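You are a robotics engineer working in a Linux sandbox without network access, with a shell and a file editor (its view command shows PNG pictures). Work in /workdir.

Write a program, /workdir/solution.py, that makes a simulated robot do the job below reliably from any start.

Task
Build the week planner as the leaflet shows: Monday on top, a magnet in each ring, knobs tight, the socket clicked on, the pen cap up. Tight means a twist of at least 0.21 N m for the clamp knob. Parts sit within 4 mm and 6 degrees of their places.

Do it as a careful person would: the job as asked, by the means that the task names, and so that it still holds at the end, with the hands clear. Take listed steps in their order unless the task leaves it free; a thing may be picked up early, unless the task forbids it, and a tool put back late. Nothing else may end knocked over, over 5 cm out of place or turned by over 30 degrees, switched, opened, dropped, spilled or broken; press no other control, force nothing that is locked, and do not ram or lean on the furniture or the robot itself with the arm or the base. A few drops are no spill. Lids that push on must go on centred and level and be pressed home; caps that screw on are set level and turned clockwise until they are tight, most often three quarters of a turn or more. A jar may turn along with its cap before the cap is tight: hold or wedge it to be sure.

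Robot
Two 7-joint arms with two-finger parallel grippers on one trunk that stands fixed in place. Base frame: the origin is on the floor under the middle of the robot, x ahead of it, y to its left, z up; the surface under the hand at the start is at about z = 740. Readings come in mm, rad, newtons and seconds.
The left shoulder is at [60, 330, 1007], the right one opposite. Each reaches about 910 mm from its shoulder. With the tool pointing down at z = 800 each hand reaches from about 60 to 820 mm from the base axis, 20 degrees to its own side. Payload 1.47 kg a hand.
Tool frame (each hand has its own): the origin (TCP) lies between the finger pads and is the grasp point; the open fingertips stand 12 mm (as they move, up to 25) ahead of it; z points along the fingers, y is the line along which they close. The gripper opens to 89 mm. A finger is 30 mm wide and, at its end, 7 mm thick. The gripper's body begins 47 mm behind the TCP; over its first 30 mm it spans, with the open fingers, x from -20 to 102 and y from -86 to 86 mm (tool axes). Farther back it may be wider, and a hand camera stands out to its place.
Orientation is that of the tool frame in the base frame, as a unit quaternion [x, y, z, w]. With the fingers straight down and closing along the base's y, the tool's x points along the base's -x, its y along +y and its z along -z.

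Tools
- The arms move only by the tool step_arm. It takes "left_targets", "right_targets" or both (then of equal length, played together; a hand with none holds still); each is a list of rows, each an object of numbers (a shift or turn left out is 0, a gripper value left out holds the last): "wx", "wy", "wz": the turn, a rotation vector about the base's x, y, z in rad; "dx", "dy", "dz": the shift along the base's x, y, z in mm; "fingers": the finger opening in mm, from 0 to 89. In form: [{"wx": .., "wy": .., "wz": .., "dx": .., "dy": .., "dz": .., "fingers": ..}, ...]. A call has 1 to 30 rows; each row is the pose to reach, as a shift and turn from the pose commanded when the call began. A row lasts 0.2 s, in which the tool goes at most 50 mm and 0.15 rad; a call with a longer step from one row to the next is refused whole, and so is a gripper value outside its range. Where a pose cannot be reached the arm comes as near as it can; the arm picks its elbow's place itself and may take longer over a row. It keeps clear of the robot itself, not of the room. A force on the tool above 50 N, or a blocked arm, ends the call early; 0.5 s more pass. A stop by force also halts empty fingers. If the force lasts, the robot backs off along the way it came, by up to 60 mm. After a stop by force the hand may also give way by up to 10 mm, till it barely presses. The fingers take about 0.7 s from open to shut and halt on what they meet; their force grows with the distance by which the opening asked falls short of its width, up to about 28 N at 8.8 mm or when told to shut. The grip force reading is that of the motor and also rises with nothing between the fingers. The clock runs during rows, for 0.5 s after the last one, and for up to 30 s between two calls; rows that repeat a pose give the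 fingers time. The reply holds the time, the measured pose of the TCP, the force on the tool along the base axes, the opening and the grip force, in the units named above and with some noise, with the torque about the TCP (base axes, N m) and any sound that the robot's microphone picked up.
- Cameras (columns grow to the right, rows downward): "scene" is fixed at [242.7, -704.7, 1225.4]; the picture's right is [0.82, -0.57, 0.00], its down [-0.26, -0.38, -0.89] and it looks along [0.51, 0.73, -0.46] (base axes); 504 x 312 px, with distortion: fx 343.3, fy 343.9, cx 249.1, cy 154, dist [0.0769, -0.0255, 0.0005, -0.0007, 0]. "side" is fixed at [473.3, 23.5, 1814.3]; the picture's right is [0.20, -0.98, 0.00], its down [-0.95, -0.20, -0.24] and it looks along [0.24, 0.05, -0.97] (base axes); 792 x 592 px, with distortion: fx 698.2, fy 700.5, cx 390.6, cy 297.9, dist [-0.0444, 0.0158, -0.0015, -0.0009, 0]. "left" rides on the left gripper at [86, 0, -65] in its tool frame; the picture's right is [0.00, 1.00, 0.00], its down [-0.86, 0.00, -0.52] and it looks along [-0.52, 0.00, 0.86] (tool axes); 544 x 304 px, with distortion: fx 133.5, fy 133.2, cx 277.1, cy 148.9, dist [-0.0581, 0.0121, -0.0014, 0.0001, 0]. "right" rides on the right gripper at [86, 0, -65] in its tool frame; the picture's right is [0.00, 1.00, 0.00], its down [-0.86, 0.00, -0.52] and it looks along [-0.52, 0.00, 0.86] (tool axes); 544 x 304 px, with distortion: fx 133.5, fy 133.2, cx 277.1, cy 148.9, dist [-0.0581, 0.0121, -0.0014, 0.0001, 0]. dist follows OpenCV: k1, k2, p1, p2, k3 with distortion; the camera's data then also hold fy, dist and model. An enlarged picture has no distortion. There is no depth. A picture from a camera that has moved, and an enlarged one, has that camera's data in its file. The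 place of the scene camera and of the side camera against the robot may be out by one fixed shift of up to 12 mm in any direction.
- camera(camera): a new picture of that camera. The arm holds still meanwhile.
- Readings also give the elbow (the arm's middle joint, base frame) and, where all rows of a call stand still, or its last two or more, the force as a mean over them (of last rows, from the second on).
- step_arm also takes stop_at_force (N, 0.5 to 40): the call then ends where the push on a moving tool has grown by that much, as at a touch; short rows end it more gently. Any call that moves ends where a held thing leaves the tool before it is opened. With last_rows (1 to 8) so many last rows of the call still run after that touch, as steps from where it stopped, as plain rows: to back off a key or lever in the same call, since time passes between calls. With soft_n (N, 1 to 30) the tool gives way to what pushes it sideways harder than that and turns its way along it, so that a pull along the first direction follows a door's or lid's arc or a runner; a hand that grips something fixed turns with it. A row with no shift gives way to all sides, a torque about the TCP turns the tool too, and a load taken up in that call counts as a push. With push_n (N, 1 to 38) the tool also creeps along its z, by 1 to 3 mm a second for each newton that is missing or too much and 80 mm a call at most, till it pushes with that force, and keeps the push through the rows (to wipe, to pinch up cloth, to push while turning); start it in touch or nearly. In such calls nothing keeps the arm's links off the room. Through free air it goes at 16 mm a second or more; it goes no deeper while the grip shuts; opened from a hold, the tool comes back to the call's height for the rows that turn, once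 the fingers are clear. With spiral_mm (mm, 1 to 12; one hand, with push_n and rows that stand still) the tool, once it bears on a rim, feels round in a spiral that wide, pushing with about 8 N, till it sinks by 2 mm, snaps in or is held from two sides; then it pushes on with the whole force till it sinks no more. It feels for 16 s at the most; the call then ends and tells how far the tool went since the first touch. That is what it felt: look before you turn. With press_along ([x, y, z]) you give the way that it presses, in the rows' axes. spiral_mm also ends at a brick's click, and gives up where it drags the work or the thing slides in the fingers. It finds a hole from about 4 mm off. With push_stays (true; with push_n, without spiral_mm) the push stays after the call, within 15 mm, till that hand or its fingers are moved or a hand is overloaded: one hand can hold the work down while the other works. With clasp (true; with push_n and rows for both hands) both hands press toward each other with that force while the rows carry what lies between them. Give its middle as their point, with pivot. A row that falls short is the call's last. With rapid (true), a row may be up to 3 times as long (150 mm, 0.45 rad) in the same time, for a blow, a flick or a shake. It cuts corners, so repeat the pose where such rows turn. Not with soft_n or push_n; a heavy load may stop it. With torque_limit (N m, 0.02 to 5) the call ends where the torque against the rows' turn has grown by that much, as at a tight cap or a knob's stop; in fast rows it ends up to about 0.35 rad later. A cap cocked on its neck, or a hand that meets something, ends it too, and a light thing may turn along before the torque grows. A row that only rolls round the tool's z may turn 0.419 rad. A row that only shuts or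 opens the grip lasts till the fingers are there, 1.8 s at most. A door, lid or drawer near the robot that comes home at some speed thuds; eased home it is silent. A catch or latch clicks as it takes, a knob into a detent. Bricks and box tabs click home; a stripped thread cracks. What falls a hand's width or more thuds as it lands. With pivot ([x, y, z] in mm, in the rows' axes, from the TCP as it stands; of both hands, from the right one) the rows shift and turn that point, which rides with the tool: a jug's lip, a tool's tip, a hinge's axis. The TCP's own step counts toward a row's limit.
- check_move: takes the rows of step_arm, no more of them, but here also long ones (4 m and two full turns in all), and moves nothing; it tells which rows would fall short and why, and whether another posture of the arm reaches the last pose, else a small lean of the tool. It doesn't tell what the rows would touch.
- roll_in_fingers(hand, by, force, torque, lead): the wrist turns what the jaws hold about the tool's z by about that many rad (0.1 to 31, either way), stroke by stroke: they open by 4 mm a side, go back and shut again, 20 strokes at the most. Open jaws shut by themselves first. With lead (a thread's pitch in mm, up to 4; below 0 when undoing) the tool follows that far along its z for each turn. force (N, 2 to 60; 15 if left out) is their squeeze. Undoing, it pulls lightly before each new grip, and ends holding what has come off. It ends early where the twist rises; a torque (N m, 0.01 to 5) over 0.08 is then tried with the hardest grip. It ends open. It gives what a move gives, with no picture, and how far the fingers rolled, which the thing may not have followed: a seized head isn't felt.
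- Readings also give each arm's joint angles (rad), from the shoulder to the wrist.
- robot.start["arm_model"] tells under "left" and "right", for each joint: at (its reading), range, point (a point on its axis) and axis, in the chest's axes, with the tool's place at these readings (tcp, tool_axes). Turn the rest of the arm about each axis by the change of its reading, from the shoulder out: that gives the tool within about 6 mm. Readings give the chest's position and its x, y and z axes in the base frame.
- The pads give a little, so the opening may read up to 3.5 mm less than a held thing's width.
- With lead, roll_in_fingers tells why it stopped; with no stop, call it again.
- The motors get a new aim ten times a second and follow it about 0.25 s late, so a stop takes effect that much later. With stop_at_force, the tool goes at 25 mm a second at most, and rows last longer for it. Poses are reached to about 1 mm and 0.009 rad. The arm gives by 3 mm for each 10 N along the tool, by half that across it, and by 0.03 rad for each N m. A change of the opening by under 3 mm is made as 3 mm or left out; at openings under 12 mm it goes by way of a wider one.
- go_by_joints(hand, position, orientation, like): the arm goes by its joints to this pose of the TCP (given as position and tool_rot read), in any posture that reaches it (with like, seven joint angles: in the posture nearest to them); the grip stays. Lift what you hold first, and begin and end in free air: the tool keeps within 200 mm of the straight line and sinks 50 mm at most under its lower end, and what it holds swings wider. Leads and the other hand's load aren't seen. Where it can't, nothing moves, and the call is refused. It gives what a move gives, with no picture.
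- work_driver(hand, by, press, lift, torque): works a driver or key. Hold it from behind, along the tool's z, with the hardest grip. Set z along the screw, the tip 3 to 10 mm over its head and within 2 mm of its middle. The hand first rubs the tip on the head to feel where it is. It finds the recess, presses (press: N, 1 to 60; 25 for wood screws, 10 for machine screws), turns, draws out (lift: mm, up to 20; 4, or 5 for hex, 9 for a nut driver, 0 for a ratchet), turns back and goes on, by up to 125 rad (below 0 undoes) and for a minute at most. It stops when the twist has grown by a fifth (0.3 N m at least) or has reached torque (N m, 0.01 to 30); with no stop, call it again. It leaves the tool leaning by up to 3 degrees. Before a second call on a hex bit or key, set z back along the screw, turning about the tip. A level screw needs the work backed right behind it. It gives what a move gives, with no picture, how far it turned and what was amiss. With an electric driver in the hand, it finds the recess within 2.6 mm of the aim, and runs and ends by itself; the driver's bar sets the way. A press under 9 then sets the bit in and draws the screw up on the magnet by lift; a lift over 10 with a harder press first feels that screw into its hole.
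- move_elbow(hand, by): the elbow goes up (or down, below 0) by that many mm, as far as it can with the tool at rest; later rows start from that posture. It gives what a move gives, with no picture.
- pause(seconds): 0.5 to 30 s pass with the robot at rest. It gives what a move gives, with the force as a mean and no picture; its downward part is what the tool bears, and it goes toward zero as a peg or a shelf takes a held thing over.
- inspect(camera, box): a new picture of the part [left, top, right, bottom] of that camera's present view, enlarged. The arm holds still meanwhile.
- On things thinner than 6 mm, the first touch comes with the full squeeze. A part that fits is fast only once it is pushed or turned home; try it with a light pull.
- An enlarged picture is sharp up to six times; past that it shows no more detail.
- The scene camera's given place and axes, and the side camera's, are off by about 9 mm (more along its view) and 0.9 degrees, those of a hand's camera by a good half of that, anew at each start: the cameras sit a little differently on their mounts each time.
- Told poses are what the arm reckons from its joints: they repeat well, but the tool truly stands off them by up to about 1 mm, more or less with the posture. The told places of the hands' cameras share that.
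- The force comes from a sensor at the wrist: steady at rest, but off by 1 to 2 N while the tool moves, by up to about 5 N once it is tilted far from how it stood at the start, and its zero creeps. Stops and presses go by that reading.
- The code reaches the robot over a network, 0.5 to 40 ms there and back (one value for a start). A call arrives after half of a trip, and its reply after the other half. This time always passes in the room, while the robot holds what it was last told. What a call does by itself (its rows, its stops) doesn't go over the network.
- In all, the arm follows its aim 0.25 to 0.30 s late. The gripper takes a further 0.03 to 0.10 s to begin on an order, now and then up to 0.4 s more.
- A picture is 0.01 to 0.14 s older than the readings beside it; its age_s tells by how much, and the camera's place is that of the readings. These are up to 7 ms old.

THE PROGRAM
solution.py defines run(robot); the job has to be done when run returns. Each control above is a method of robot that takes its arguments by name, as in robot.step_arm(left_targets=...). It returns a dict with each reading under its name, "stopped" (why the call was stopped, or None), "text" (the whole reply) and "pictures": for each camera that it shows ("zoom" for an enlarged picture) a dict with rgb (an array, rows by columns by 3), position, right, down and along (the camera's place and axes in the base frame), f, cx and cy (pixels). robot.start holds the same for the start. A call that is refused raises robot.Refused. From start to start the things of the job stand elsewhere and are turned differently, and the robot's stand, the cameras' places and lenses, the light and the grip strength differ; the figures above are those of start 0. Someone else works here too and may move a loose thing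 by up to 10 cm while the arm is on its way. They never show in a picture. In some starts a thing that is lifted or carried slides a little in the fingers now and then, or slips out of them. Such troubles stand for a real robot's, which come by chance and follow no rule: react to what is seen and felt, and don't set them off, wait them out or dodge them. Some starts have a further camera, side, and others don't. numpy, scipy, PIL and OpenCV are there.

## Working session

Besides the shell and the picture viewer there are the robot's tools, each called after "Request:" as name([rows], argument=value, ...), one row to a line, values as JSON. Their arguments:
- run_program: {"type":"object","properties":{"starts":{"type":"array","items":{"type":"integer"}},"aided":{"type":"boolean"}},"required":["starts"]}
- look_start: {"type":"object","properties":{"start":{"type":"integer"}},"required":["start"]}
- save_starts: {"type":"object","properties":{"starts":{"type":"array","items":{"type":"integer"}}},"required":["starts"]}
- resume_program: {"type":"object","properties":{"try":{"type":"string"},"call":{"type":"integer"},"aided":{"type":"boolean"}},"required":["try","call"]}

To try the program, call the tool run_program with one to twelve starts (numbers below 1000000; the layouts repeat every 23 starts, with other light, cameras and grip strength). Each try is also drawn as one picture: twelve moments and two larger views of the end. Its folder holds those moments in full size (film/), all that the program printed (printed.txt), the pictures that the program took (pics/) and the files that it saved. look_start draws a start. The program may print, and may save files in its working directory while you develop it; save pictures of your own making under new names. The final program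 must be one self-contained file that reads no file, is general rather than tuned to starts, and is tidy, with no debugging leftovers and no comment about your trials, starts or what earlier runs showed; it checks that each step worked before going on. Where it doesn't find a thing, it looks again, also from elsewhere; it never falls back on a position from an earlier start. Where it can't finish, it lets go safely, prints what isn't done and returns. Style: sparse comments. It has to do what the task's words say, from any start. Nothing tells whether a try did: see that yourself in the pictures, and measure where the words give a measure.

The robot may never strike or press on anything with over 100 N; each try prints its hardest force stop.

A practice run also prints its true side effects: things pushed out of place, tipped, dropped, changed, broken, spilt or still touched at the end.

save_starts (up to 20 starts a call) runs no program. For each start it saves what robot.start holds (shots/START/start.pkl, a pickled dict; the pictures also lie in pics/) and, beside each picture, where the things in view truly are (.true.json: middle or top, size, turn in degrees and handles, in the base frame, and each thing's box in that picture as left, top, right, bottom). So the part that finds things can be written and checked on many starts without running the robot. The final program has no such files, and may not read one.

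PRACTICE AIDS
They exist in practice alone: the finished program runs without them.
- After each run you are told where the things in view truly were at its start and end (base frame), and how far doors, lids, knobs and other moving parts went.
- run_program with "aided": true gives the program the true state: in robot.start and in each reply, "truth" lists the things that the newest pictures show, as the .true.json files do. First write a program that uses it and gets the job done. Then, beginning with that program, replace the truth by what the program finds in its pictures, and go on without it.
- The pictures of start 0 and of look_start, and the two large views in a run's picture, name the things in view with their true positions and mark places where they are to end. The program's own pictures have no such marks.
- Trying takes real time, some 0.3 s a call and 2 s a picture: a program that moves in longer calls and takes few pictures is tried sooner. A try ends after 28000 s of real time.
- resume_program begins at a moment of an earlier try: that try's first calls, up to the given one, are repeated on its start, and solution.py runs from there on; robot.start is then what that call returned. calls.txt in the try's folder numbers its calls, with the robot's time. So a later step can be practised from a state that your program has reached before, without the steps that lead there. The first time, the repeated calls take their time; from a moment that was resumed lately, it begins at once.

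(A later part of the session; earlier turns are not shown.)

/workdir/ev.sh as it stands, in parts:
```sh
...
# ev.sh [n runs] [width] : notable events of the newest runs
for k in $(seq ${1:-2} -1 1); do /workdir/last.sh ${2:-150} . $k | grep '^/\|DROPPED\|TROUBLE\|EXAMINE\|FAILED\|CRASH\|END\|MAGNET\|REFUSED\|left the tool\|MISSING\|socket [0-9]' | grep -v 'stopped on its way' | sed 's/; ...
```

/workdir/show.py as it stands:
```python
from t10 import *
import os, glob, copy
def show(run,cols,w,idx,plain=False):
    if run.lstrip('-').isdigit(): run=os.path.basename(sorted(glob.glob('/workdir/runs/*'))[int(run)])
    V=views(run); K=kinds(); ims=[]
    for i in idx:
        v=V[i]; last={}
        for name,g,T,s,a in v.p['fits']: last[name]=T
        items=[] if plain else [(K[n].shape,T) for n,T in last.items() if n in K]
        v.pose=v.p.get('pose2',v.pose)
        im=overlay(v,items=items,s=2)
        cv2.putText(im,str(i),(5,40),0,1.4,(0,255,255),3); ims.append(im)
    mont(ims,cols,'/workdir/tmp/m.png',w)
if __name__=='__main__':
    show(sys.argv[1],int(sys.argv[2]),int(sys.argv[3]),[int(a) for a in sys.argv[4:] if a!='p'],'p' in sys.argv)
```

Request:
run_program(starts=[0,2005,5,12,13,2018,1,2000,2020,3000,3010,3015], aided=true)

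```text
start 0: the program ran to its end; ended at 2832 s after 2128 calls; force stops 0; side effects: none; picture: runs/075_start0/film.png
truly, at the start (base frame, mm): planner base middle [698.0, 77.0, 760.0], turned -81.0 degrees; grooved post middle [729.0, -130.0, 751.0], turned -76.0 degrees; grooved post middle [659.0, -221.0, 751.0], turned -94.0 degrees; head rail middle [656.0, -276.0, 750.0], turned -3.0 degrees; day strip middle [716.0, 355.0, 759.0], turned -90.0 degrees; pin magnet middle [548.0, 205.0, 751.0], turned -91.0 degrees; day strip middle [537.0, 368.0, 755.0], turned -92.0 degrees; pin magnet middle [584.0, 122.0, 751.0], turned -78.0 degrees; day strip middle [758.0, 366.0, 759.0], turned -84.0 degrees; pin magnet middle [530.0, 45.0, 751.0], turned -82.0 degrees; day strip middle [609.0, 347.0, 759.0], turned -74.0 degrees; pin magnet middle [587.0, 61.0, 751.0], turned -53.0 degrees; day strip middle [665.0, 370.0, 759.0], turned -90.0 degrees; pin magnet middle [557.0, -29.0, 751.0], turned -122.0 degrees; planner pen middle [825.0, 320.0, 751.0], turned -180.0 degrees; mini eraser middle [911.0, -341.0, 753.0], turned -33.0 degrees
truly, at the end (base frame, mm): planner base middle [709.0, 34.0, 760.0], turned -97.0 degrees; grooved post middle [714.0, -83.0, 856.0], turned 83.0 degrees; grooved post middle [744.0, 145.0, 856.0], turned -98.0 degrees; head rail middle [728.0, 31.0, 944.0], turned 82.0 degrees; day strip middle [729.0, 30.0, 795.0], turned -97.0 degrees; pin magnet middle [719.0, 68.0, 826.0], turned -97.0 degrees; day strip middle [729.0, 30.0, 825.0], turned -97.0 degrees; pin magnet middle [710.0, -4.0, 796.0], turned -97.0 degrees; day strip middle [729.0, 30.0, 855.0], turned -97.0 degrees; pin magnet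 middle [710.0, 2.0, 914.0], turned -97.0 degrees; day strip middle [729.0, 32.0, 885.0], turned -97.0 degrees; pin magnet middle [714.0, 35.0, 886.0], turned -98.0 degrees; day strip middle [728.0, 32.0, 915.0], turned -97.0 degrees; pin magnet middle [705.0, -38.0, 856.0], turned -97.0 degrees; planner pen middle [658.0, -73.0, 835.0], turned -68.0 degrees; mini eraser middle [687.0, 97.0, 761.0], turned 83.0 degrees
The week planner is built.

start 2005: the program ran to its end; ended at 2010 s after 1433 calls; force stops 0; side effects: none; picture: runs/075_start2005/film.png
truly, at the start (base frame, mm): planner base middle [733.0, 80.0, 760.0], turned -95.0 degrees; grooved post middle [625.0, -131.0, 751.0], turned -104.0 degrees; grooved post middle [671.0, -219.0, 751.0], turned -84.0 degrees; head rail middle [726.0, -279.0, 750.0], turned -2.0 degrees; day strip middle [716.0, 355.0, 759.0], turned -90.0 degrees; pin magnet middle [525.0, 154.0, 751.0], turned -60.0 degrees; day strip middle [538.0, 365.0, 755.0], turned -98.0 degrees; pin magnet middle [603.0, 189.0, 751.0], turned -99.0 degrees; day strip middle [771.0, 364.0, 755.0], turned -88.0 degrees; pin magnet middle [600.0, 6.0, 751.0], turned -52.0 degrees; day strip middle [629.0, 351.0, 759.0], turned -88.0 degrees; pin magnet middle [516.0, -43.0, 751.0], turned -99.0 degrees; day strip middle [680.0, 355.0, 759.0], turned -90.0 degrees; pin magnet middle [599.0, -50.0, 751.0], turned -113.0 degrees; planner pen middle [825.0, 320.0, 751.0], turned -180.0 degrees; mini eraser middle [897.0, -353.0, 753.0], turned -17.0 degrees
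truly, at the end (base frame, mm): planner base middle [719.0, 60.0, 760.0], turned -92.0 degrees; grooved post middle [735.0, -56.0, 856.0], turned 88.0 degrees; grooved post middle [742.0, 174.0, 856.0], turned -93.0 degrees; head rail middle [738.0, 58.0, 944.0], turned 88.0 degrees; day strip middle [738.0, 59.0, 795.0], turned -92.0 degrees; pin magnet middle [724.0, 61.0, 885.0], turned 89.0 degrees; day strip middle [739.0, 59.0, 825.0], turned -92.0 degrees; pin magnet middle [725.0, 95.0, 824.0], turned -92.0 degrees; day strip middle [739.0, 59.0, 855.0], turned -92.0 degrees; pin magnet middle [723.0, 23.0, 797.0], turned -92.0 degrees; day strip middle [739.0, 60.0, 885.0], turned -92.0 degrees; pin magnet middle [723.0, 26.0, 916.0], turned -92.0 degrees; day strip middle [738.0, 60.0, 915.0], turned -92.0 degrees; pin magnet middle [722.0, -12.0, 857.0], turned -91.0 degrees; planner pen middle [680.0, -52.0, 835.0], turned -62.0 degrees; mini eraser middle [690.0, 120.0, 761.0], turned 89.0 degrees
The week planner is built.

start 5: the program ran to its end; ended at 934 s after 691 calls; force stops 0; side effects: none; picture: runs/075_start5/film.png
truly, at the start (base frame, mm): planner base middle [692.0, 45.0, 760.0], turned -93.0 degrees; grooved post middle [622.0, -154.0, 751.0], turned -86.0 degrees; grooved post middle [617.0, -217.0, 751.0], turned -94.0 degrees; head rail middle [706.0, -267.0, 750.0], turned -1.0 degrees; day strip middle [782.0, 381.0, 755.0], turned -93.0 degrees; pin magnet middle [542.0, 154.0, 751.0], turned -105.0 degrees; day strip middle [547.0, 319.0, 755.0], turned -104.0 degrees; pin magnet middle [590.0, 140.0, 751.0], turned -82.0 degrees; day strip middle [752.0, 355.0, 759.0], turned -90.0 degrees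; pin magnet middle [530.0, 87.0, 751.0], turned -68.0 degrees; day strip middle [625.0, 362.0, 759.0], turned -88.0 degrees; pin magnet middle [550.0, 8.0, 751.0], turned -127.0 degrees; day strip middle [689.0, 338.0, 759.0], turned -84.0 degrees; pin magnet middle [520.0, -87.0, 751.0], turned -58.0 degrees; planner pen middle [825.0, 320.0, 751.0], turned -180.0 degrees; mini eraser middle [905.0, -245.0, 753.0], turned 2.0 degrees
truly, at the end (base frame, mm): planner base middle [640.0, 21.0, 760.0], turned -90.0 degrees; grooved post middle [660.0, -94.0, 856.0], turned 90.0 degrees; grooved post middle [660.0, 136.0, 856.0], turned -90.0 degrees; head rail middle [706.0, -267.0, 750.0], turned -1.0 degrees; day strip middle [661.0, 22.0, 795.0], turned -90.0 degrees; pin magnet middle [542.0, 154.0, 751.0], turned -105.0 degrees; day strip middle [660.0, 22.0, 825.0], turned -90.0 degrees; pin magnet middle [583.0, 222.0, 752.0], turned -67.0 degrees; day strip middle [660.0, 22.0, 855.0], turned -90.0 degrees; pin magnet middle [530.0, 87.0, 751.0], turned -68.0 degrees; day strip middle [660.0, 21.0, 885.0], turned -90.0 degrees; pin magnet middle [550.0, 8.0, 751.0], turned -127.0 degrees; day strip middle [792.0, 183.0, 743.0], turned -85.0 degrees; pin magnet middle [520.0, -87.0, 751.0], turned -58.0 degrees; planner pen middle [563.0, 343.0, 748.0], turned -180.0 degrees; mini eraser middle [905.0, -245.0, 753.0], turned 2.0 degrees
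Stopped, as the Monday strip is out of reach. Not done: the Monday strip, the head rail, the right knob, the left knob, finding the rings, pushing the planner back, the Monday magnet, the Tuesday magnet, the Wednesday magnet, the Thursday magnet, the Friday magnet, checking the magnets, the eraser, the socket, the pen, a last look at the magnets.

start 12: the program ran to its end; ended at 1968 s after 1421 calls; force stops 0; side effects: none; picture: runs/075_start12/film.png
truly, at the start (base frame, mm): planner base middle [715.0, 46.0, 760.0], turned -82.0 degrees; grooved post middle [751.0, -145.0, 751.0], turned -98.0 degrees; grooved post middle [706.0, -211.0, 751.0], turned -87.0 degrees; head rail middle [787.0, -288.0, 750.0], turned -1.0 degrees; day strip middle [729.0, 356.0, 759.0], turned -90.0 degrees; pin magnet middle [596.0, 77.0, 751.0], turned -79.0 degrees; day strip middle [578.0, 347.0, 743.0], turned -90.0 degrees; pin magnet middle [561.0, 170.0, 751.0], turned -83.0 degrees; day strip middle [774.0, 380.0, 755.0], turned -89.0 degrees; pin magnet middle [600.0, 124.0, 751.0], turned -77.0 degrees; day strip middle [541.0, 359.0, 755.0], turned -96.0 degrees; pin magnet middle [605.0, -17.0, 751.0], turned -118.0 degrees; day strip middle [627.0, 376.0, 759.0], turned -92.0 degrees; pin magnet middle [598.0, -134.0, 751.0], turned -67.0 degrees; planner pen middle [825.0, 320.0, 751.0], turned -180.0 degrees; mini eraser middle [820.0, -369.0, 753.0], turned -25.0 degrees
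truly, at the end (base frame, mm): planner base middle [719.0, 41.0, 760.0], turned -95.0 degrees; grooved post middle [729.0, -75.0, 856.0], turned 85.0 degrees; grooved post middle [749.0, 154.0, 856.0], turned -96.0 degrees; head rail middle [738.0, 40.0, 944.0], turned 85.0 degrees; day strip middle [738.0, 39.0, 795.0], turned -95.0 degrees; pin magnet middle [727.0, 77.0, 827.0], turned -95.0 degrees; day strip middle [738.0, 39.0, 825.0], turned -95.0 degrees; pin magnet middle [718.0, -29.0, 855.0], turned 85.0 degrees; day strip middle [738.0, 39.0, 855.0], turned -95.0 degrees; pin magnet middle [721.0, 6.0, 796.0], turned 85.0 degrees; day strip middle [738.0, 40.0, 885.0], turned -95.0 degrees; pin magnet middle [724.0, 42.0, 888.0], turned -95.0 degrees; day strip middle [738.0, 40.0, 915.0], turned -95.0 degrees; pin magnet middle [721.0, 6.0, 917.0], turned -95.0 degrees; planner pen middle [674.0, -68.0, 835.0], turned -66.0 degrees; mini eraser middle [694.0, 103.0, 761.0], turned 85.0 degrees
The week planner is built.

start 13: the program ran to its end; ended at 2329 s after 1703 calls; force stops 2, the hardest at 50 N; side effects: none; picture: runs/075_start13/film.png
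truly, at the start (base frame, mm): planner base middle [715.0, 34.0, 760.0], turned -76.0 degrees; grooved post middle [727.0, -156.0, 751.0], turned -95.0 degrees; grooved post middle [692.0, -228.0, 751.0], turned -88.0 degrees; head rail middle [688.0, -289.0, 750.0], turned -2.0 degrees; day strip middle [716.0, 355.0, 759.0], turned -90.0 degrees; pin magnet middle [519.0, 143.0, 751.0], turned -88.0 degrees; day strip middle [544.0, 294.0, 755.0], turned -71.0 degrees; pin magnet middle [587.0, 122.0, 751.0], turned -93.0 degrees; day strip middle [752.0, 355.0, 759.0], turned -90.0 degrees; pin magnet middle [525.0, 41.0, 751.0], turned -88.0 degrees; day strip middle [640.0, 379.0, 759.0], turned -96.0 degrees; pin magnet middle [594.0, -75.0, 751.0], turned -88.0 degrees; day strip middle [680.0, 355.0, 759.0], turned -90.0 degrees; pin magnet middle [516.0, -2.0, 751.0], turned -117.0 degrees; planner pen middle [825.0, 320.0, 751.0], turned -180.0 degrees; mini eraser middle [823.0, -379.0, 753.0], turned 27.0 degrees
truly, at the end (base frame, mm): planner base middle [723.0, 30.0, 760.0], turned -93.0 degrees; grooved post middle [736.0, -87.0, 856.0], turned 87.0 degrees; grooved post middle [749.0, 143.0, 856.0], turned -94.0 degrees; head rail middle [742.0, 28.0, 944.0], turned 86.0 degrees; day strip middle [742.0, 28.0, 795.0], turned -93.0 degrees; pin magnet middle [726.0, -5.0, 797.0], turned 87.0 degrees; day strip middle [743.0, 28.0, 825.0], turned -93.0 degrees; pin magnet middle [730.0, 66.0, 825.0], turned -93.0 degrees; day strip middle [743.0, 29.0, 855.0], turned -93.0 degrees; pin magnet middle [728.0, 31.0, 883.0], turned 86.0 degrees; day strip middle [742.0, 29.0, 885.0], turned -93.0 degrees; pin magnet middle [724.0, -41.0, 856.0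], turned -93.0 degrees; day strip middle [742.0, 29.0, 915.0], turned -93.0 degrees; pin magnet middle [726.0, -5.0, 915.0], turned -93.0 degrees; planner pen middle [824.0, 320.0, 751.0], turned -180.0 degrees; mini eraser middle [696.0, 92.0, 761.0], turned 87.0 degrees
Stopped, as the pen lies another way round. Not done: the pen, a last look at the magnets.

start 2018: the program ran to its end; ended at 2146 s after 1581 calls; force stops 0; side effects: none; picture: runs/075_start2018/film.png
truly, at the start (base frame, mm): planner base middle [749.0, 69.0, 760.0], turned -94.0 degrees; grooved post middle [712.0, -163.0, 751.0], turned -91.0 degrees; grooved post middle [662.0, -217.0, 751.0], turned -87.0 degrees; head rail middle [754.0, -284.0, 750.0], turned 0.0 degrees; day strip middle [716.0, 355.0, 759.0], turned -90.0 degrees; pin magnet middle [606.0, 119.0, 751.0], turned -66.0 degrees; day strip middle [540.0, 353.0, 755.0], turned -79.0 degrees; pin magnet middle [649.0, 157.0, 751.0], turned -74.0 degrees; day strip middle [771.0, 370.0, 755.0], turned -91.0 degrees; pin magnet middle [609.0, -27.0, 751.0], turned -95.0 degrees; day strip middle [623.0, 330.0, 759.0], turned -93.0 degrees; pin magnet middle [577.0, 31.0, 751.0], turned -61.0 degrees; day strip middle [658.0, 340.0, 759.0], turned -90.0 degrees; pin magnet middle [582.0, -76.0, 751.0], turned -63.0 degrees; planner pen middle [825.0, 320.0, 751.0], turned -180.0 degrees; mini eraser middle [812.0, -345.0, 753.0], turned -30.0 degrees
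truly, at the end (base frame, mm): planner base middle [726.0, 12.0, 760.0], turned -95.0 degrees; grooved post middle [736.0, -105.0, 856.0], turned 85.0 degrees; grooved post middle [755.0, 125.0, 856.0], turned -96.0 degrees; head rail middle [746.0, 10.0, 944.0], turned 85.0 degrees; day strip middle [745.0, 9.0, 795.0], turned -95.0 degrees; pin magnet middle [734.0, 47.0, 824.0], turned 86.0 degrees; day strip middle [745.0, 9.0, 825.0], turned -95.0 degrees; pin magnet middle [728.0, -23.0, 798.0], turned 86.0 degrees; day strip middle [745.0, 10.0, 855.0], turned -95.0 degrees; pin magnet middle [728.0, -22.0, 914.0], turned -95.0 degrees; day strip middle [745.0, 11.0, 885.0], turned -95.0 degrees; pin magnet middle [731.0, 12.0, 886.0], turned -92.0 degrees; day strip middle [745.0, 11.0, 915.0], turned -95.0 degrees; pin magnet middle [725.0, -58.0, 856.0], turned -95.0 degrees; planner pen middle [682.0, -98.0, 835.0], turned -67.0 degrees; mini eraser middle [700.0, 73.0, 761.0], turned -95.0 degrees
The week planner is built.

start 1: the program ran to its end; ended at 2825 s after 2208 calls; force stops 0; side effects: none; picture: runs/075_start1/film.png
truly, at the start (base frame, mm): planner base middle [703.0, 21.0, 760.0], turned -62.0 degrees; grooved post middle [691.0, -155.0, 751.0], turned -90.0 degrees; grooved post middle [689.0, -228.0, 751.0], turned -89.0 degrees; head rail middle [645.0, -279.0, 750.0], turned 3.0 degrees; day strip middle [775.0, 368.0, 755.0], turned -89.0 degrees; pin magnet middle [528.0, 147.0, 751.0], turned -100.0 degrees; day strip middle [576.0, 314.0, 755.0], turned -66.0 degrees; pin magnet middle [524.0, 100.0, 751.0], turned -114.0 degrees; day strip middle [752.0, 355.0, 759.0], turned -90.0 degrees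; pin magnet middle [536.0, 33.0, 751.0], turned -92.0 degrees; day strip middle [644.0, 355.0, 759.0], turned -90.0 degrees; pin magnet middle [542.0, -5.0, 751.0], turned -91.0 degrees; day strip middle [680.0, 355.0, 759.0], turned -90.0 degrees; pin magnet middle [521.0, -87.0, 751.0], turned -92.0 degrees; planner pen middle [825.0, 320.0, 751.0], turned -180.0 degrees; mini eraser middle [886.0, -358.0, 753.0], turned -17.0 degrees
truly, at the end (base frame, mm): planner base middle [720.0, 19.0, 760.0], turned -92.0 degrees; grooved post middle [735.0, -97.0, 856.0], turned 87.0 degrees; grooved post middle [745.0, 133.0, 856.0], turned -93.0 degrees; head rail middle [740.0, 18.0, 944.0], turned 88.0 degrees; day strip middle [740.0, 19.0, 795.0], turned -92.0 degrees; pin magnet middle [692.0, -13.0, 766.0], turned 96.0 degrees; day strip middle [740.0, 19.0, 825.0], turned -92.0 degrees; pin magnet middle [727.0, 57.0, 825.0], turned -92.0 degrees; day strip middle [740.0, 19.0, 855.0], turned -92.0 degrees; pin magnet middle [725.0, 21.0, 884.0], turned 76.0 degrees; day strip middle [740.0, 19.0, 885.0], turned -92.0 degrees; pin magnet middle [724.0, -15.0, 915.0], turned -92.0 degrees; day strip middle [740.0, 19.0, 915.0], turned -92.0 degrees; pin magnet middle [723.0, -51.0, 853.0], turned -92.0 degrees; planner pen middle [680.0, -92.0, 835.0], turned -63.0 degrees; mini eraser middle [692.0, 80.0, 761.0], turned 87.0 degrees
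Stopped, as the magnet is not where it was. Not done: a last look at the magnets.

start 2000: the program ran to its end; ended at 2037 s after 1477 calls; force stops 0; side effects: none; picture: runs/075_start2000/film.png
truly, at the start (base frame, mm): planner base middle [706.0, 70.0, 760.0], turned -102.0 degrees; grooved post middle [679.0, -136.0, 751.0], turned -105.0 degrees; grooved post middle [692.0, -221.0, 751.0], turned -96.0 degrees; head rail middle [691.0, -274.0, 750.0], turned 0.0 degrees; day strip middle [716.0, 355.0, 759.0], turned -90.0 degrees; pin magnet middle [551.0, 146.0, 751.0], turned -102.0 degrees; day strip middle [535.0, 348.0, 755.0], turned -102.0 degrees; pin magnet middle [515.0, 76.0, 751.0], turned -105.0 degrees; day strip middle [783.0, 361.0, 755.0], turned -82.0 degrees; pin magnet middle [578.0, 81.0, 751.0], turned -101.0 degrees; day strip middle [608.0, 356.0, 759.0], turned -90.0 degrees; pin magnet middle [573.0, -13.0, 751.0], turned -98.0 degrees; day strip middle [662.0, 356.0, 759.0], turned -87.0 degrees; pin magnet middle [530.0, -80.0, 751.0], turned -106.0 degrees; planner pen middle [825.0, 320.0, 751.0], turned -180.0 degrees; mini eraser middle [845.0, -336.0, 753.0], turned -7.0 degrees
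truly, at the end (base frame, mm): planner base middle [717.0, 67.0, 760.0], turned -90.0 degrees; grooved post middle [737.0, -48.0, 856.0], turned 90.0 degrees; grooved post middle [737.0, 182.0, 856.0], turned -90.0 degrees; head rail middle [737.0, 66.0, 944.0], turned 90.0 degrees; day strip middle [738.0, 67.0, 795.0], turned -90.0 degrees; pin magnet middle [723.0, 34.0, 796.0], turned 90.0 degrees; day strip middle [738.0, 67.0, 825.0], turned -90.0 degrees; pin magnet middle [722.0, 32.0, 916.0], turned -89.0 degrees; day strip middle [738.0, 68.0, 855.0], turned -90.0 degrees; pin magnet middle [723.0, 106.0, 824.0], turned -90.0 degrees; day strip middle [737.0, 68.0, 885.0], turned -90.0 degrees; pin magnet middle [723.0, -3.0, 856.0], turned 89.0 degrees; day strip middle [737.0, 68.0, 915.0], turned -90.0 degrees; pin magnet middle [723.0, 70.0, 884.0], turned 91.0 degrees; planner pen middle [683.0, -45.0, 835.0], turned -60.0 degrees; mini eraser middle [688.0, 127.0, 761.0], turned 90.0 degrees
The week planner is built.

start 2020: the program ran to its end; ended at 2074 s after 1541 calls; force stops 0; side effects: none; picture: runs/075_start2020/film.png
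truly, at the start (base frame, mm): planner base middle [769.0, 75.0, 760.0], turned -70.0 degrees; grooved post middle [619.0, -118.0, 751.0], turned -100.0 degrees; grooved post middle [769.0, -221.0, 751.0], turned -87.0 degrees; head rail middle [638.0, -270.0, 750.0], turned 0.0 degrees; day strip middle [716.0, 355.0, 759.0], turned -90.0 degrees; pin magnet middle [569.0, 194.0, 751.0], turned -73.0 degrees; day strip middle [543.0, 331.0, 755.0], turned -71.0 degrees; pin magnet middle [616.0, 75.0, 751.0], turned -125.0 degrees; day strip middle [775.0, 384.0, 755.0], turned -85.0 degrees; pin magnet middle [630.0, 11.0, 751.0], turned -96.0 degrees; day strip middle [626.0, 363.0, 759.0], turned -92.0 degrees; pin magnet middle [634.0, -40.0, 751.0], turned -63.0 degrees; day strip middle [658.0, 365.0, 759.0], turned -90.0 degrees; pin magnet middle [572.0, 65.0, 751.0], turned -110.0 degrees; planner pen middle [825.0, 320.0, 751.0], turned -180.0 degrees; mini eraser middle [900.0, -327.0, 753.0], turned -38.0 degrees
truly, at the end (base frame, mm): planner base middle [721.0, 54.0, 760.0], turned -88.0 degrees; grooved post middle [745.0, -60.0, 856.0], turned 92.0 degrees; grooved post middle [737.0, 170.0, 856.0], turned -89.0 degrees; head rail middle [741.0, 55.0, 944.0], turned 92.0 degrees; day strip middle [741.0, 54.0, 795.0], turned -88.0 degrees; pin magnet middle [728.0, 20.0, 797.0], turned 92.0 degrees; day strip middle [741.0, 55.0, 825.0], turned -88.0 degrees; pin magnet middle [725.0, 92.0, 827.0], turned 88.0 degrees; day strip middle [741.0, 55.0, 855.0], turned -88.0 degrees; pin magnet middle [729.0, -16.0, 857.0], turned -88.0 degrees; day strip middle [741.0, 56.0, 885.0], turned -88.0 degrees; pin magnet middle [727.0, 21.0, 915.0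], turned 92.0 degrees; day strip middle [741.0, 56.0, 915.0], turned -88.0 degrees; pin magnet middle [726.0, 57.0, 887.0], turned -88.0 degrees; planner pen middle [690.0, -59.0, 835.0], turned -59.0 degrees; mini eraser middle [688.0, 113.0, 761.0], turned 92.0 degrees
The week planner is built.

start 3000: the program ran to its end; ended at 1955 s after 1393 calls; force stops 0; side effects: none; picture: runs/075_start3000/film.png
truly, at the start (base frame, mm): planner base middle [765.0, 61.0, 760.0], turned -98.0 degrees; grooved post middle [729.0, -162.0, 751.0], turned -84.0 degrees; grooved post middle [690.0, -214.0, 751.0], turned -91.0 degrees; head rail middle [713.0, -274.0, 750.0], turned -5.0 degrees; day strip middle [716.0, 355.0, 759.0], turned -90.0 degrees; pin magnet middle [602.0, 134.0, 751.0], turned -94.0 degrees; day strip middle [566.0, 308.0, 755.0], turned -79.0 degrees; pin magnet middle [651.0, 59.0, 751.0], turned -57.0 degrees; day strip middle [778.0, 349.0, 755.0], turned -97.0 degrees; pin magnet middle [521.0, 86.0, 751.0], turned -81.0 degrees; day strip middle [644.0, 355.0, 759.0], turned -90.0 degrees; pin magnet middle [607.0, -47.0, 751.0], turned -75.0 degrees; day strip middle [680.0, 355.0, 759.0], turned -90.0 degrees; pin magnet middle [535.0, -12.0, 751.0], turned -63.0 degrees; planner pen middle [825.0, 320.0, 751.0], turned -180.0 degrees; mini eraser middle [770.0, -376.0, 753.0], turned 9.0 degrees
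truly, at the end (base frame, mm): planner base middle [723.0, 10.0, 760.0], turned -93.0 degrees; grooved post middle [737.0, -106.0, 856.0], turned 87.0 degrees; grooved post middle [748.0, 123.0, 856.0], turned -94.0 degrees; head rail middle [743.0, 8.0, 944.0], turned 87.0 degrees; day strip middle [742.0, 8.0, 795.0], turned -93.0 degrees; pin magnet middle [726.0, -26.0, 796.0], turned -93.0 degrees; day strip middle [743.0, 8.0, 825.0], turned -93.0 degrees; pin magnet middle [730.0, 45.0, 825.0], turned -93.0 degrees; day strip middle [743.0, 9.0, 855.0], turned -93.0 degrees; pin magnet middle [728.0, 11.0, 886.0], turned -93.0 degrees; day strip middle [742.0, 9.0, 885.0], turned -93.0 degrees; pin magnet middle [725.0, -62.0, 856.0], turned -93.0 degrees; day strip middle [742.0, 9.0, 915.0], turned -93.0 degrees; pin magnet middle [726.0, -25.0, 916.0], turned -93.0 degrees; planner pen middle [681.0, -101.0, 835.0], turned -60.0 degrees; mini eraser middle [695.0, 70.0, 761.0], turned 87.0 degrees
The week planner is built.

start 3010: the program ran to its end; ended at 2120 s after 1529 calls; force stops 0; side effects: none; picture: runs/075_start3010/film.png
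truly, at the start (base frame, mm): planner base middle [701.0, 28.0, 760.0], turned -93.0 degrees; grooved post middle [751.0, -145.0, 751.0], turned -93.0 degrees; grooved post middle [673.0, -227.0, 751.0], turned -89.0 degrees; head rail middle [694.0, -285.0, 750.0], turned -5.0 degrees; day strip middle [716.0, 355.0, 759.0], turned -90.0 degrees; pin magnet middle [514.0, 46.0, 751.0], turned -87.0 degrees; day strip middle [575.0, 337.0, 755.0], turned -93.0 degrees; pin magnet middle [592.0, -10.0, 751.0], turned -88.0 degrees; day strip middle [786.0, 342.0, 743.0], turned -95.0 degrees; pin magnet middle [552.0, 84.0, 751.0], turned -99.0 degrees; day strip middle [624.0, 350.0, 759.0], turned -92.0 degrees; pin magnet middle [522.0, 0.0, 751.0], turned -82.0 degrees; day strip middle [680.0, 355.0, 759.0], turned -90.0 degrees; pin magnet middle [575.0, 33.0, 751.0], turned -122.0 degrees; planner pen middle [825.0, 320.0, 751.0], turned -180.0 degrees; mini eraser middle [904.0, -353.0, 753.0], turned -36.0 degrees
truly, at the end (base frame, mm): planner base middle [725.0, 40.0, 760.0], turned -93.0 degrees; grooved post middle [740.0, -76.0, 856.0], turned 87.0 degrees; grooved post middle [751.0, 154.0, 856.0], turned -94.0 degrees; head rail middle [745.0, 38.0, 944.0], turned 87.0 degrees; day strip middle [746.0, 39.0, 795.0], turned -93.0 degrees; pin magnet middle [733.0, 77.0, 826.0], turned -93.0 degrees; day strip middle [746.0, 39.0, 825.0], turned -93.0 degrees; pin magnet middle [727.0, -30.0, 856.0], turned -93.0 degrees; day strip middle [745.0, 39.0, 855.0], turned -93.0 degrees; pin magnet middle [729.0, 5.0, 797.0], turned 87.0 degrees; day strip middle [745.0, 40.0, 885.0], turned -93.0 degrees; pin magnet middle [731.0, 41.0, 886.0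], turned -93.0 degrees; day strip middle [745.0, 40.0, 915.0], turned -93.0 degrees; pin magnet middle [729.0, 7.0, 916.0], turned -92.0 degrees; planner pen middle [683.0, -70.0, 835.0], turned -63.0 degrees; mini eraser middle [699.0, 101.0, 761.0], turned 87.0 degrees
The week planner is built.

start 3015: the program ran to its end; ended at 2274 s after 1716 calls; force stops 1, the hardest at 50 N; side effects: none; picture: runs/075_start3015/film.png
truly, at the start (base frame, mm): planner base middle [751.0, 15.0, 760.0], turned -97.0 degrees; grooved post middle [712.0, -163.0, 751.0], turned -94.0 degrees; grooved post middle [682.0, -213.0, 751.0], turned -92.0 degrees; head rail middle [696.0, -277.0, 750.0], turned 0.0 degrees; day strip middle [717.0, 368.0, 759.0], turned -90.0 degrees; pin magnet middle [630.0, 192.0, 751.0], turned -118.0 degrees; day strip middle [551.0, 309.0, 755.0], turned -90.0 degrees; pin magnet middle [526.0, 140.0, 751.0], turned -86.0 degrees; day strip middle [775.0, 346.0, 755.0], turned -91.0 degrees; pin magnet middle [570.0, 105.0, 751.0], turned -118.0 degrees; day strip middle [644.0, 355.0, 759.0], turned -90.0 degrees; pin magnet middle [619.0, -29.0, 751.0], turned -99.0 degrees; day strip middle [667.0, 373.0, 759.0], turned -90.0 degrees; pin magnet middle [648.0, 44.0, 751.0], turned -84.0 degrees; planner pen middle [825.0, 320.0, 751.0], turned -180.0 degrees; mini eraser middle [788.0, -344.0, 753.0], turned -16.0 degrees
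truly, at the end (base frame, mm): planner base middle [723.0, 21.0, 760.0], turned -93.0 degrees; grooved post middle [737.0, -95.0, 856.0], turned 87.0 degrees; grooved post middle [749.0, 135.0, 856.0], turned -94.0 degrees; head rail middle [743.0, 19.0, 944.0], turned 87.0 degrees; day strip middle [743.0, 20.0, 795.0], turned -93.0 degrees; pin magnet middle [726.0, -13.0, 916.0], turned -93.0 degrees; day strip middle [743.0, 20.0, 825.0], turned -93.0 degrees; pin magnet middle [728.0, 22.0, 885.0], turned 87.0 degrees; day strip middle [743.0, 21.0, 855.0], turned -93.0 degrees; pin magnet middle [727.0, -14.0, 796.0], turned 87.0 degrees; day strip middle [743.0, 21.0, 885.0], turned -93.0 degrees; pin magnet middle [730.0, 58.0, 823.0], turned -93.0 degrees; day strip middle [743.0, 21.0, 915.0], turned -93.0 degrees; pin magnet middle [725.0, -49.0, 856.0], turned 88.0 degrees; planner pen middle [682.0, -89.0, 835.0], turned -63.0 degrees; mini eraser middle [696.0, 83.0, 761.0], turned -93.0 degrees
The week planner is built.
```

```bash
cd /workdir; for r in 5 13 1 0 3015 2005 12 2018 2000 2020 3000 3010; do echo == $r; grep 'TROUBLE\|EXAMINE\|DROPPED\|left the tool\|above 50\|force on the tool rose\|MISSING' runs/075_start$r/dev.txt | ./sq | sed 's/; the commanded pose.*//' | cut -c1-150 | head -24; done
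```

```text
== 5
[438] ~ step_arm heard: thud | stopped in row 11 (left hand): the held thing left the tool
[438] TROUBLE the left arm was stopped on its way
[468] EXAMINE Monday strip True [792 180 747] up [0 -1 0.01] moved [4 1] q [0.68] [73, 74, 75] true[-0.4 2.9 -4.5] y-85 t90 mm 0.00 25s
[477] EXAMINE pen True [827 319 751] up [-0.87 -0.5 0] moved [3 150] q [0.42] [76, 77, 78] true[-1.9 1 -0.3] y-180 t90 mm 0.00 23s
[499] TROUBLE the Monday strip is out of reach
[528] EXAMINE pen True [563 343 748] up [0.26 0.97 0] moved [2 75] q [0.49] [90, 91, 92] true[-0.1 0.4 0.3] y-180 t90 mm 0.00 20s
[528] TROUBLE the Monday strip is out of reach
[552] EXAMINE pen True [564 344 748] up [-0.26 0.97 0] moved [2 105] q [0.51] [99, 100, 101] true[-1.2 -0.7 0.2] y-180 t90 mm 0.00 15s
[552] TROUBLE the Monday strip is out of reach
[579] EXAMINE pen True [566 344 748] up [0.26 0.97 0] moved [2 75] q [0.48] [108, 109, 110] true[-3.1 -1.4 0.1] y-180 t90 mm 0.00 16s
[579] TROUBLE the Monday strip is out of reach
[606] EXAMINE pen True [566 345 748] up [-0.87 -0.5 0] moved [2 150] q [0.48] [117, 118, 119] true[-3.1 -1.6 0.2] y-180 t90 mm 0.00 16s
[606] TROUBLE the Monday strip is out of reach
[634] EXAMINE pen True [566 344 748] up [-0.26 -0.97 0] moved [2 105] q [0.44] [126, 127, 128] true[-2.9 -1.2 0.2] y-180 t90 mm 0.00 17s
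[634] TROUBLE the Monday strip is out of reach
[660] EXAMINE pen True [566 344 748] up [0.71 0.71 0] moved [2 45] q [0.47] [135, 136, 137] true[-2.9 -1 0.2] y-180 t90 mm 0.00 15s
[660] TROUBLE the Monday strip is out of reach
[687] EXAMINE pen True [566 344 748] up [0.87 0.5 0] moved [2 30] q [0.47] [144, 145, 146] true[-2.9 -1.2 -0.2] y-180 t90 mm 0.00 15s
[687] TROUBLE the Monday strip is out of reach
== 13
[825] TROUBLE the magnet is not where it was
[854] EXAMINE magnet True [629 38 751] up [0 0 1] moved [2 66] q [0.36] [126, 127, 128] true[2.2 -0.5 0.7] y-91 t0 mm 0.30 12s
[1418] TROUBLE the pen lies another way round
[1447] EXAMINE pen True [826 319 750] up [-0.71 -0.71 0] moved [3 135] q [0.43] [209, 210, 211] true[-1.1 1.4 0.6] y-180 t90 mm 0.11 17s
[1454] TROUBLE something is in the way of the pen
[1481] EXAMINE pen True [825 319 753] up [0.87 0.5 0] moved [4 30] q [0.45] [219, 220, 221] true[-0.4 1 -1.7] y-180 t90 mm 0.01 16s
[1488] TROUBLE something is in the way of the pen
[1515] EXAMINE pen True [826 317 748] up [0 1 0] moved [2 90] q [0.41] [229, 230, 231] true[-0.9 2.7 3] y-180 t90 mm 0.28 19s
[1527] TROUBLE the pen is not between the fingers
[1554] EXAMINE pen True [825 317 748] up [0.71 0.71 0] moved [3 45] q [0.39] [239, 240, 241] true[-1.5 2.9 3.1] y-180 t90 mm 0.25 15s
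[1561] TROUBLE the pen lies another way round
[1589] EXAMINE pen True [826 317 748] up [-0.26 0.97 0] moved [1 105] q [0.4] [249, 250, 251] true[-1.6 3 3.1] y-180 t90 mm 0.30 15s
[1596] TROUBLE the pen lies another way round
[1622] EXAMINE pen True [825 318 748] up [1 0 0] moved [3 0] q [0.38] [259, 260, 261] true[-1.1 2 3.2] y-180 t90 mm 0.22 15s
[1629] TROUBLE the pen lies another way round
[1656] EXAMINE pen True [826 317 748] up [0 1 0] moved [3 90] q [0.4] [269, 270, 271] true[-1.5 2.8 3.2] y-180 t90 mm 0.28 15s
[1663] TROUBLE the pen lies another way round
[1691] EXAMINE pen True [826 317 748] up [-0.26 0.97 0] moved [3 105] q [0.38] [279, 280, 281] true[-1.8 3.5 3.2] y-180 t90 mm 0.31 16s
[1698] TROUBLE the pen lies another way round
== 1
[688] ~ step_arm stopped in row 3 (left hand): the held thing left the tool
[861] TROUBLE the magnet is not where it was
[892] EXAMINE magnet True [555 39 751] up [0 0 1] moved [0 19] q [0.6] [125, 126, 127] true[0.6 0 0.7] y-84 t0 mm 0.30 13s
[1146] ~ step_arm stopped in row 7 (right hand): the held thing left the tool
[1146] TROUBLE the right arm was stopped on its way
[1178] EXAMINE magnet True [648 117 750] up [-0.95 -0.26 -0.16] moved [19 172] q [0.48] [164, 165, 166] true[0.9 0.7 -0.7] y-52 t99 mm 0.30 14s
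[1956] TROUBLE the magnet is not where it was
[1987] TROUBLE the magnet is not where it was
[2018] TROUBLE the magnet is not where it was
[2049] TROUBLE the magnet is not where it was
[2080] TROUBLE the magnet is not where it was
[2106] TROUBLE the magnet is not where it was
[2138] TROUBLE the magnet is not where it was
[2170] TROUBLE the magnet is not where it was
[2201] TROUBLE the magnet is not where it was
== 0
[78] ~ step_arm stopped in row 8 (right hand): the held thing left the tool
[78] TROUBLE the right arm was stopped on its way
[106] EXAMINE magnet True [637 -42 750] up [-0.26 -0.95 -0.16] moved [1 105] q [0.54] [33, 34, 35] true[-0.3 -0.7 0.3] y43 t100 mm 0.30 12s
[814] TROUBLE the magnet is not where it was
[844] EXAMINE magnet True [629 41 751] up [0 0 1] moved [1 0] q [0.64] [131, 132, 133] true[-0.2 -0.2 0.7] y-91 t0 mm 0.30 13s
[1261] ~ step_arm stopped in row 7 (right hand): the held thing left the tool
[1261] TROUBLE the right arm was stopped on its way
[1291] EXAMINE magnet True [622 3 750] up [0.95 0.26 -0.16] moved [0 15] q [0.58] [198, 199, 200] true[-0.4 -0.4 0.3] y88 t100 mm 0.30 12s
[1774] ~ step_arm stopped in row 23 (left hand): the held thing left the tool
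[1774] TROUBLE the left arm was stopped on its way
[1802] EXAMINE eraser True [609 -64 755] up [-0.01 -0.03 1] moved [3 2] q [0.58] [291, 292, 293] true[0.2 -0.5 -1.6] y-87 t180 mm 0.40 13s
== 3015
[62] TROUBLE the magnet is not between the fingers
[95] EXAMINE magnet True [594 23 752] up [0 0 1] moved [22 180] q [0.65] [26, 27, 28] true[0.4 0 0] y-98 t0 mm 0.30 18s
== 2005
[480] ~ step_arm heard: thud | stopped in row 7 (left hand): the held thing left the tool
[480] TROUBLE the left arm was stopped on its way
[506] EXAMINE Monday strip True [715 377 756] up [0.01 -1 0.03] moved [9 2] q [0.76] [83, 84, 85] true[0 -0.2 1.2] y-63 t90 mm 0.00 17s
[785] ~ step_arm stopped in row 3 (left hand): the held thing left the tool
== 12
== 2018
[46] TROUBLE the magnet is not between the fingers
[68] EXAMINE magnet True [621 65 751] up [0 0 1] moved [1 86] q [0.6] [21, 22, 23] true[0.7 -0.7 0.7] y-58 t0 mm 0.30 11s
[215] EXAMINE magnet True [522 -340 751] up [0 0 1] moved [1 21] q [0.62] [56, 57, 58] true[0 -0.6 0.7] y136 t0 mm 0.30 12s
[226] EXAMINE base True [704 70 761] up [0 0 1] moved [1 0] q [0.66] [59, 60, 61] true[0.3 -0.9 -0.8] y-94 t0 mm 0.30 16s
== 2000
[716] ~ step_arm stopped in row 3 (left hand): the held thing left the tool
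[722] TROUBLE the magnet is not where it was
[747] EXAMINE magnet True [625 72 752] up [0 0 1] moved [1 30] q [0.56] [116, 117, 118] true[0.3 -0.1 -0.4] y-115 t0 mm 0.30 11s
[781] TROUBLE the base is not where it was
[814] EXAMINE magnet True [602 -141 751] up [0 0 1] moved [1 0] q [0.59] [133, 134, 135] true[0 -0.4 0.7] y-131 t0 mm 0.30 11s
== 2020
[60] ~ step_arm stopped in row 5 (right hand): the held thing left the tool
[60] TROUBLE the right arm was stopped on its way
[85] EXAMINE magnet True [572 -43 751] up [0 0 1] moved [2 92] q [0.55] [28, 29, 30] true[-1.2 1 0.7] y-157 t0 mm 0.30 11s
[953] ~ step_arm heard: thud | stopped in row 1 (right hand): the held thing left the tool
[953] TROUBLE the right arm was stopped on its way
[984] EXAMINE magnet True [693 14 767] up [0 0 1] moved [23 180] q [0.56] [158, 159, 160] true[0.8 -0.5 1.3] y56 t0 mm 0.30 12s
== 3000
[127] EXAMINE magnet True [521 260 751] up [0 0 1] moved [1 114] q [0.56] [36, 37, 38] true[0.4 -0.1 0.7] y-109 t0 mm 0.30 12s
[139] EXAMINE base True [706 63 761] up [0 -0.01 1] moved [1 0] q [0.69] [39, 40, 41] true[0.5 -0.5 -0.4] y-98 t0 mm 0.30 13s
[770] ~ step_arm stopped in row 3 (left hand): the held thing left the tool
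[991] ~ step_arm stopped in row 14 (right hand): the held thing left the tool
[991] TROUBLE the right arm was stopped on its way
[1019] EXAMINE magnet True [690 -68 766] up [0 0 1] moved [1 0] q [0.56] [162, 163, 164] true[0.1 -0.7 2] y-165 t0 mm 0.30 11s
[1075] ~ step_arm stopped in row 11 (right hand): the held thing left the tool
[1075] TROUBLE the right arm was stopped on its way
[1101] EXAMINE magnet True [679 -196 750] up [-0.95 -0.26 -0.16] moved [1 165] q [0.49] [181, 182, 183] true[0.1 -0.4 0.3] y-110 t100 mm 0.30 14s
== 3010
[997] TROUBLE the magnet is not where it was
[1029] EXAMINE magnet True [513 147 751] up [0 0 1] moved [1 63] q [0.58] [151, 152, 153] true[0.7 0.2 0.7] y-82 t0 mm 0.30 15s
[1042] EXAMINE magnet True [632 41 751] up [0 0 1] moved [1 0] q [0.64] [154, 155, 156] true[0 0.7 0.5] y-90 t0 mm 0.30 14s
```

```bash
cd /workdir && grep -n 'STEP 22' -A34 runs/075_start13/dev.txt | ./sq | cut -c1-210; python3 show.py 075_start13 3 520 202 209 210 211 212 242
```

```text
422:[1411] STEP 22 the pen t 1886 real 1962
423-[1411] TAKE pen left c8.2 h[-23 0 82] o29 [817 303 772] z[0.26 0 -0.97] x[0 -1 0] -> [666 -63 849] z[0.66 -0.75 0] x[0 0 1]
424-[1418] see pen [202] q 0.36 s 0.36 n 202 mm 1.00 d [3.32 -1.11 0.4] [0.01 0 0.01]
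425-[1418] see pen [202] q 0.42 s 0.42 n 201 mm 0.00 d [-0.29 1.42 1.47] [0.1 0 -0.25]
426-[1418] see pen [202] q 0.32 s 0.32 n 201 mm 0.43 d [-0.19 2.74 0.17] [0 0 0.25]
427-[1418] TROUBLE the pen lies another way round
428-[1447] EXAMINE pen True [826 319 750] up [-0.71 -0.71 0] moved [3 135] q [0.43] [209, 210, 211] true[-1.1 1.4 0.6] y-180 t90 mm 0.11 17s
429-[1447] found 203 208 18.7 pen [826 319 750]
430-[1447] TAKE pen left c9.2 h[20 0 67] o21 [821 318 770] z[0.26 0 -0.97] x[0 -1 0] -> [668 -65 834] z[0.66 -0.75 0] x[0 0 1]
431-[1451] see pen [212] q 0.46 s 0.46 n 199 mm 0.00 d [-0.18 2.58 1.15] [0.02 0 0.3]
432-[1454] TROUBLE something is in the way of the pen
433-[1481] EXAMINE pen True [825 319 753] up [0.87 0.5 0] moved [4 30] q [0.45] [219, 220, 221] true[-0.4 1 -1.7] y-180 t90 mm 0.01 16s
434-[1481] found 213 218 17.2 pen [825 319 753]
435-[1481] TAKE pen left c9.0 h[-23 0 82] o24 [813 304 773] z[0.5 0 -0.87] x[0 -1 0] -> [666 -63 849] z[0.66 -0.75 0] x[0 0 1]
436-[1485] see pen [222] q 0.52 s 0.52 n 201 mm 0.00 d [1.48 1.78 -0.2] [0.03 0 0.04]
437-[1488] TROUBLE something is in the way of the pen
438-[1515] EXAMINE pen True [826 317 748] up [0 1 0] moved [2 90] q [0.41] [229, 230, 231] true[-0.9 2.7 3] y-180 t90 mm 0.28 19s
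439-[1515] found 223 228 20.2 pen [826 317 748]
440-[1515] TAKE pen left c11.8 h[23 0 67] o24 [820 317 771] z[0.26 0 -0.97] x[0 -1 0] -> [666 -63 834] z[0.66 -0.75 0] x[0 0 1]
441-[1522] see pen [232] q 0.41 s 0.41 n 199 mm 0.00 d [0.82 4.83 1.12] [0.03 0 0.18]
442-[1527] TROUBLE the pen is not between the fingers
443-[1554] EXAMINE pen True [825 317 748] up [0.71 0.71 0] moved [3 45] q [0.39] [239, 240, 241] true[-1.5 2.9 3.1] y-180 t90 mm 0.25 15s
444-[1554] found 233 238 16.5 pen [825 317 748]
445-[1554] TAKE pen left c12.4 h[23 0 82] o24 [819 302 770] z[0.26 0 -0.97] x[0 -1 0] -> [666 -63 849] z[0.66 -0.75 0] x[0 0 1]
446-[1561] see pen [242] q 0.37 s 0.37 n 202 mm 1.00 d [0.94 -0.13 0.42] [0.01 0 0.4]
447-[1561] see pen [242] q 0.40 s 0.40 n 201 mm 0.00 d [-0.16 1.83 0.7] [0.02 0 -0.03]
448-[1561] see pen [242] q 0.34 s 0.34 n 201 mm 0.40 d [-0.02 2.39 0.07] [0 0 -0.06]
449-[1561] TROUBLE the pen lies another way round
450-[1589] EXAMINE pen True [826 317 748] up [-0.26 0.97 0] moved [1 105] q [0.4] [249, 250, 251] true[-1.6 3 3.1] y-180 t90 mm 0.30 15s
451-[1589] found 243 248 16.2 pen [826 317 748]
452-[1589] TAKE pen left c13.8 h[-23 0 67] o24 [819 317 771] z[0.26 0 -0.97] x[0 -1 0] -> [666 -63 834] z[0.66 -0.75 0] x[0 0 1]
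453-[1596] see pen [252] q 0.38 s 0.38 n 200 mm 1.00 d [0.82 -0.57 0.41] [0.01 0 0.6]
454-[1596] see pen [252] q 0.42 s 0.42 n 199 mm 0.00 d [-0.31 1.68 1.13] [0.03 0 0.01]
455-[1596] see pen [252] q 0.34 s 0.34 n 201 mm 0.34 d [0.02 2.6 0.01] [0 0 -0.03]
456-[1596] TROUBLE the pen lies another way round
```

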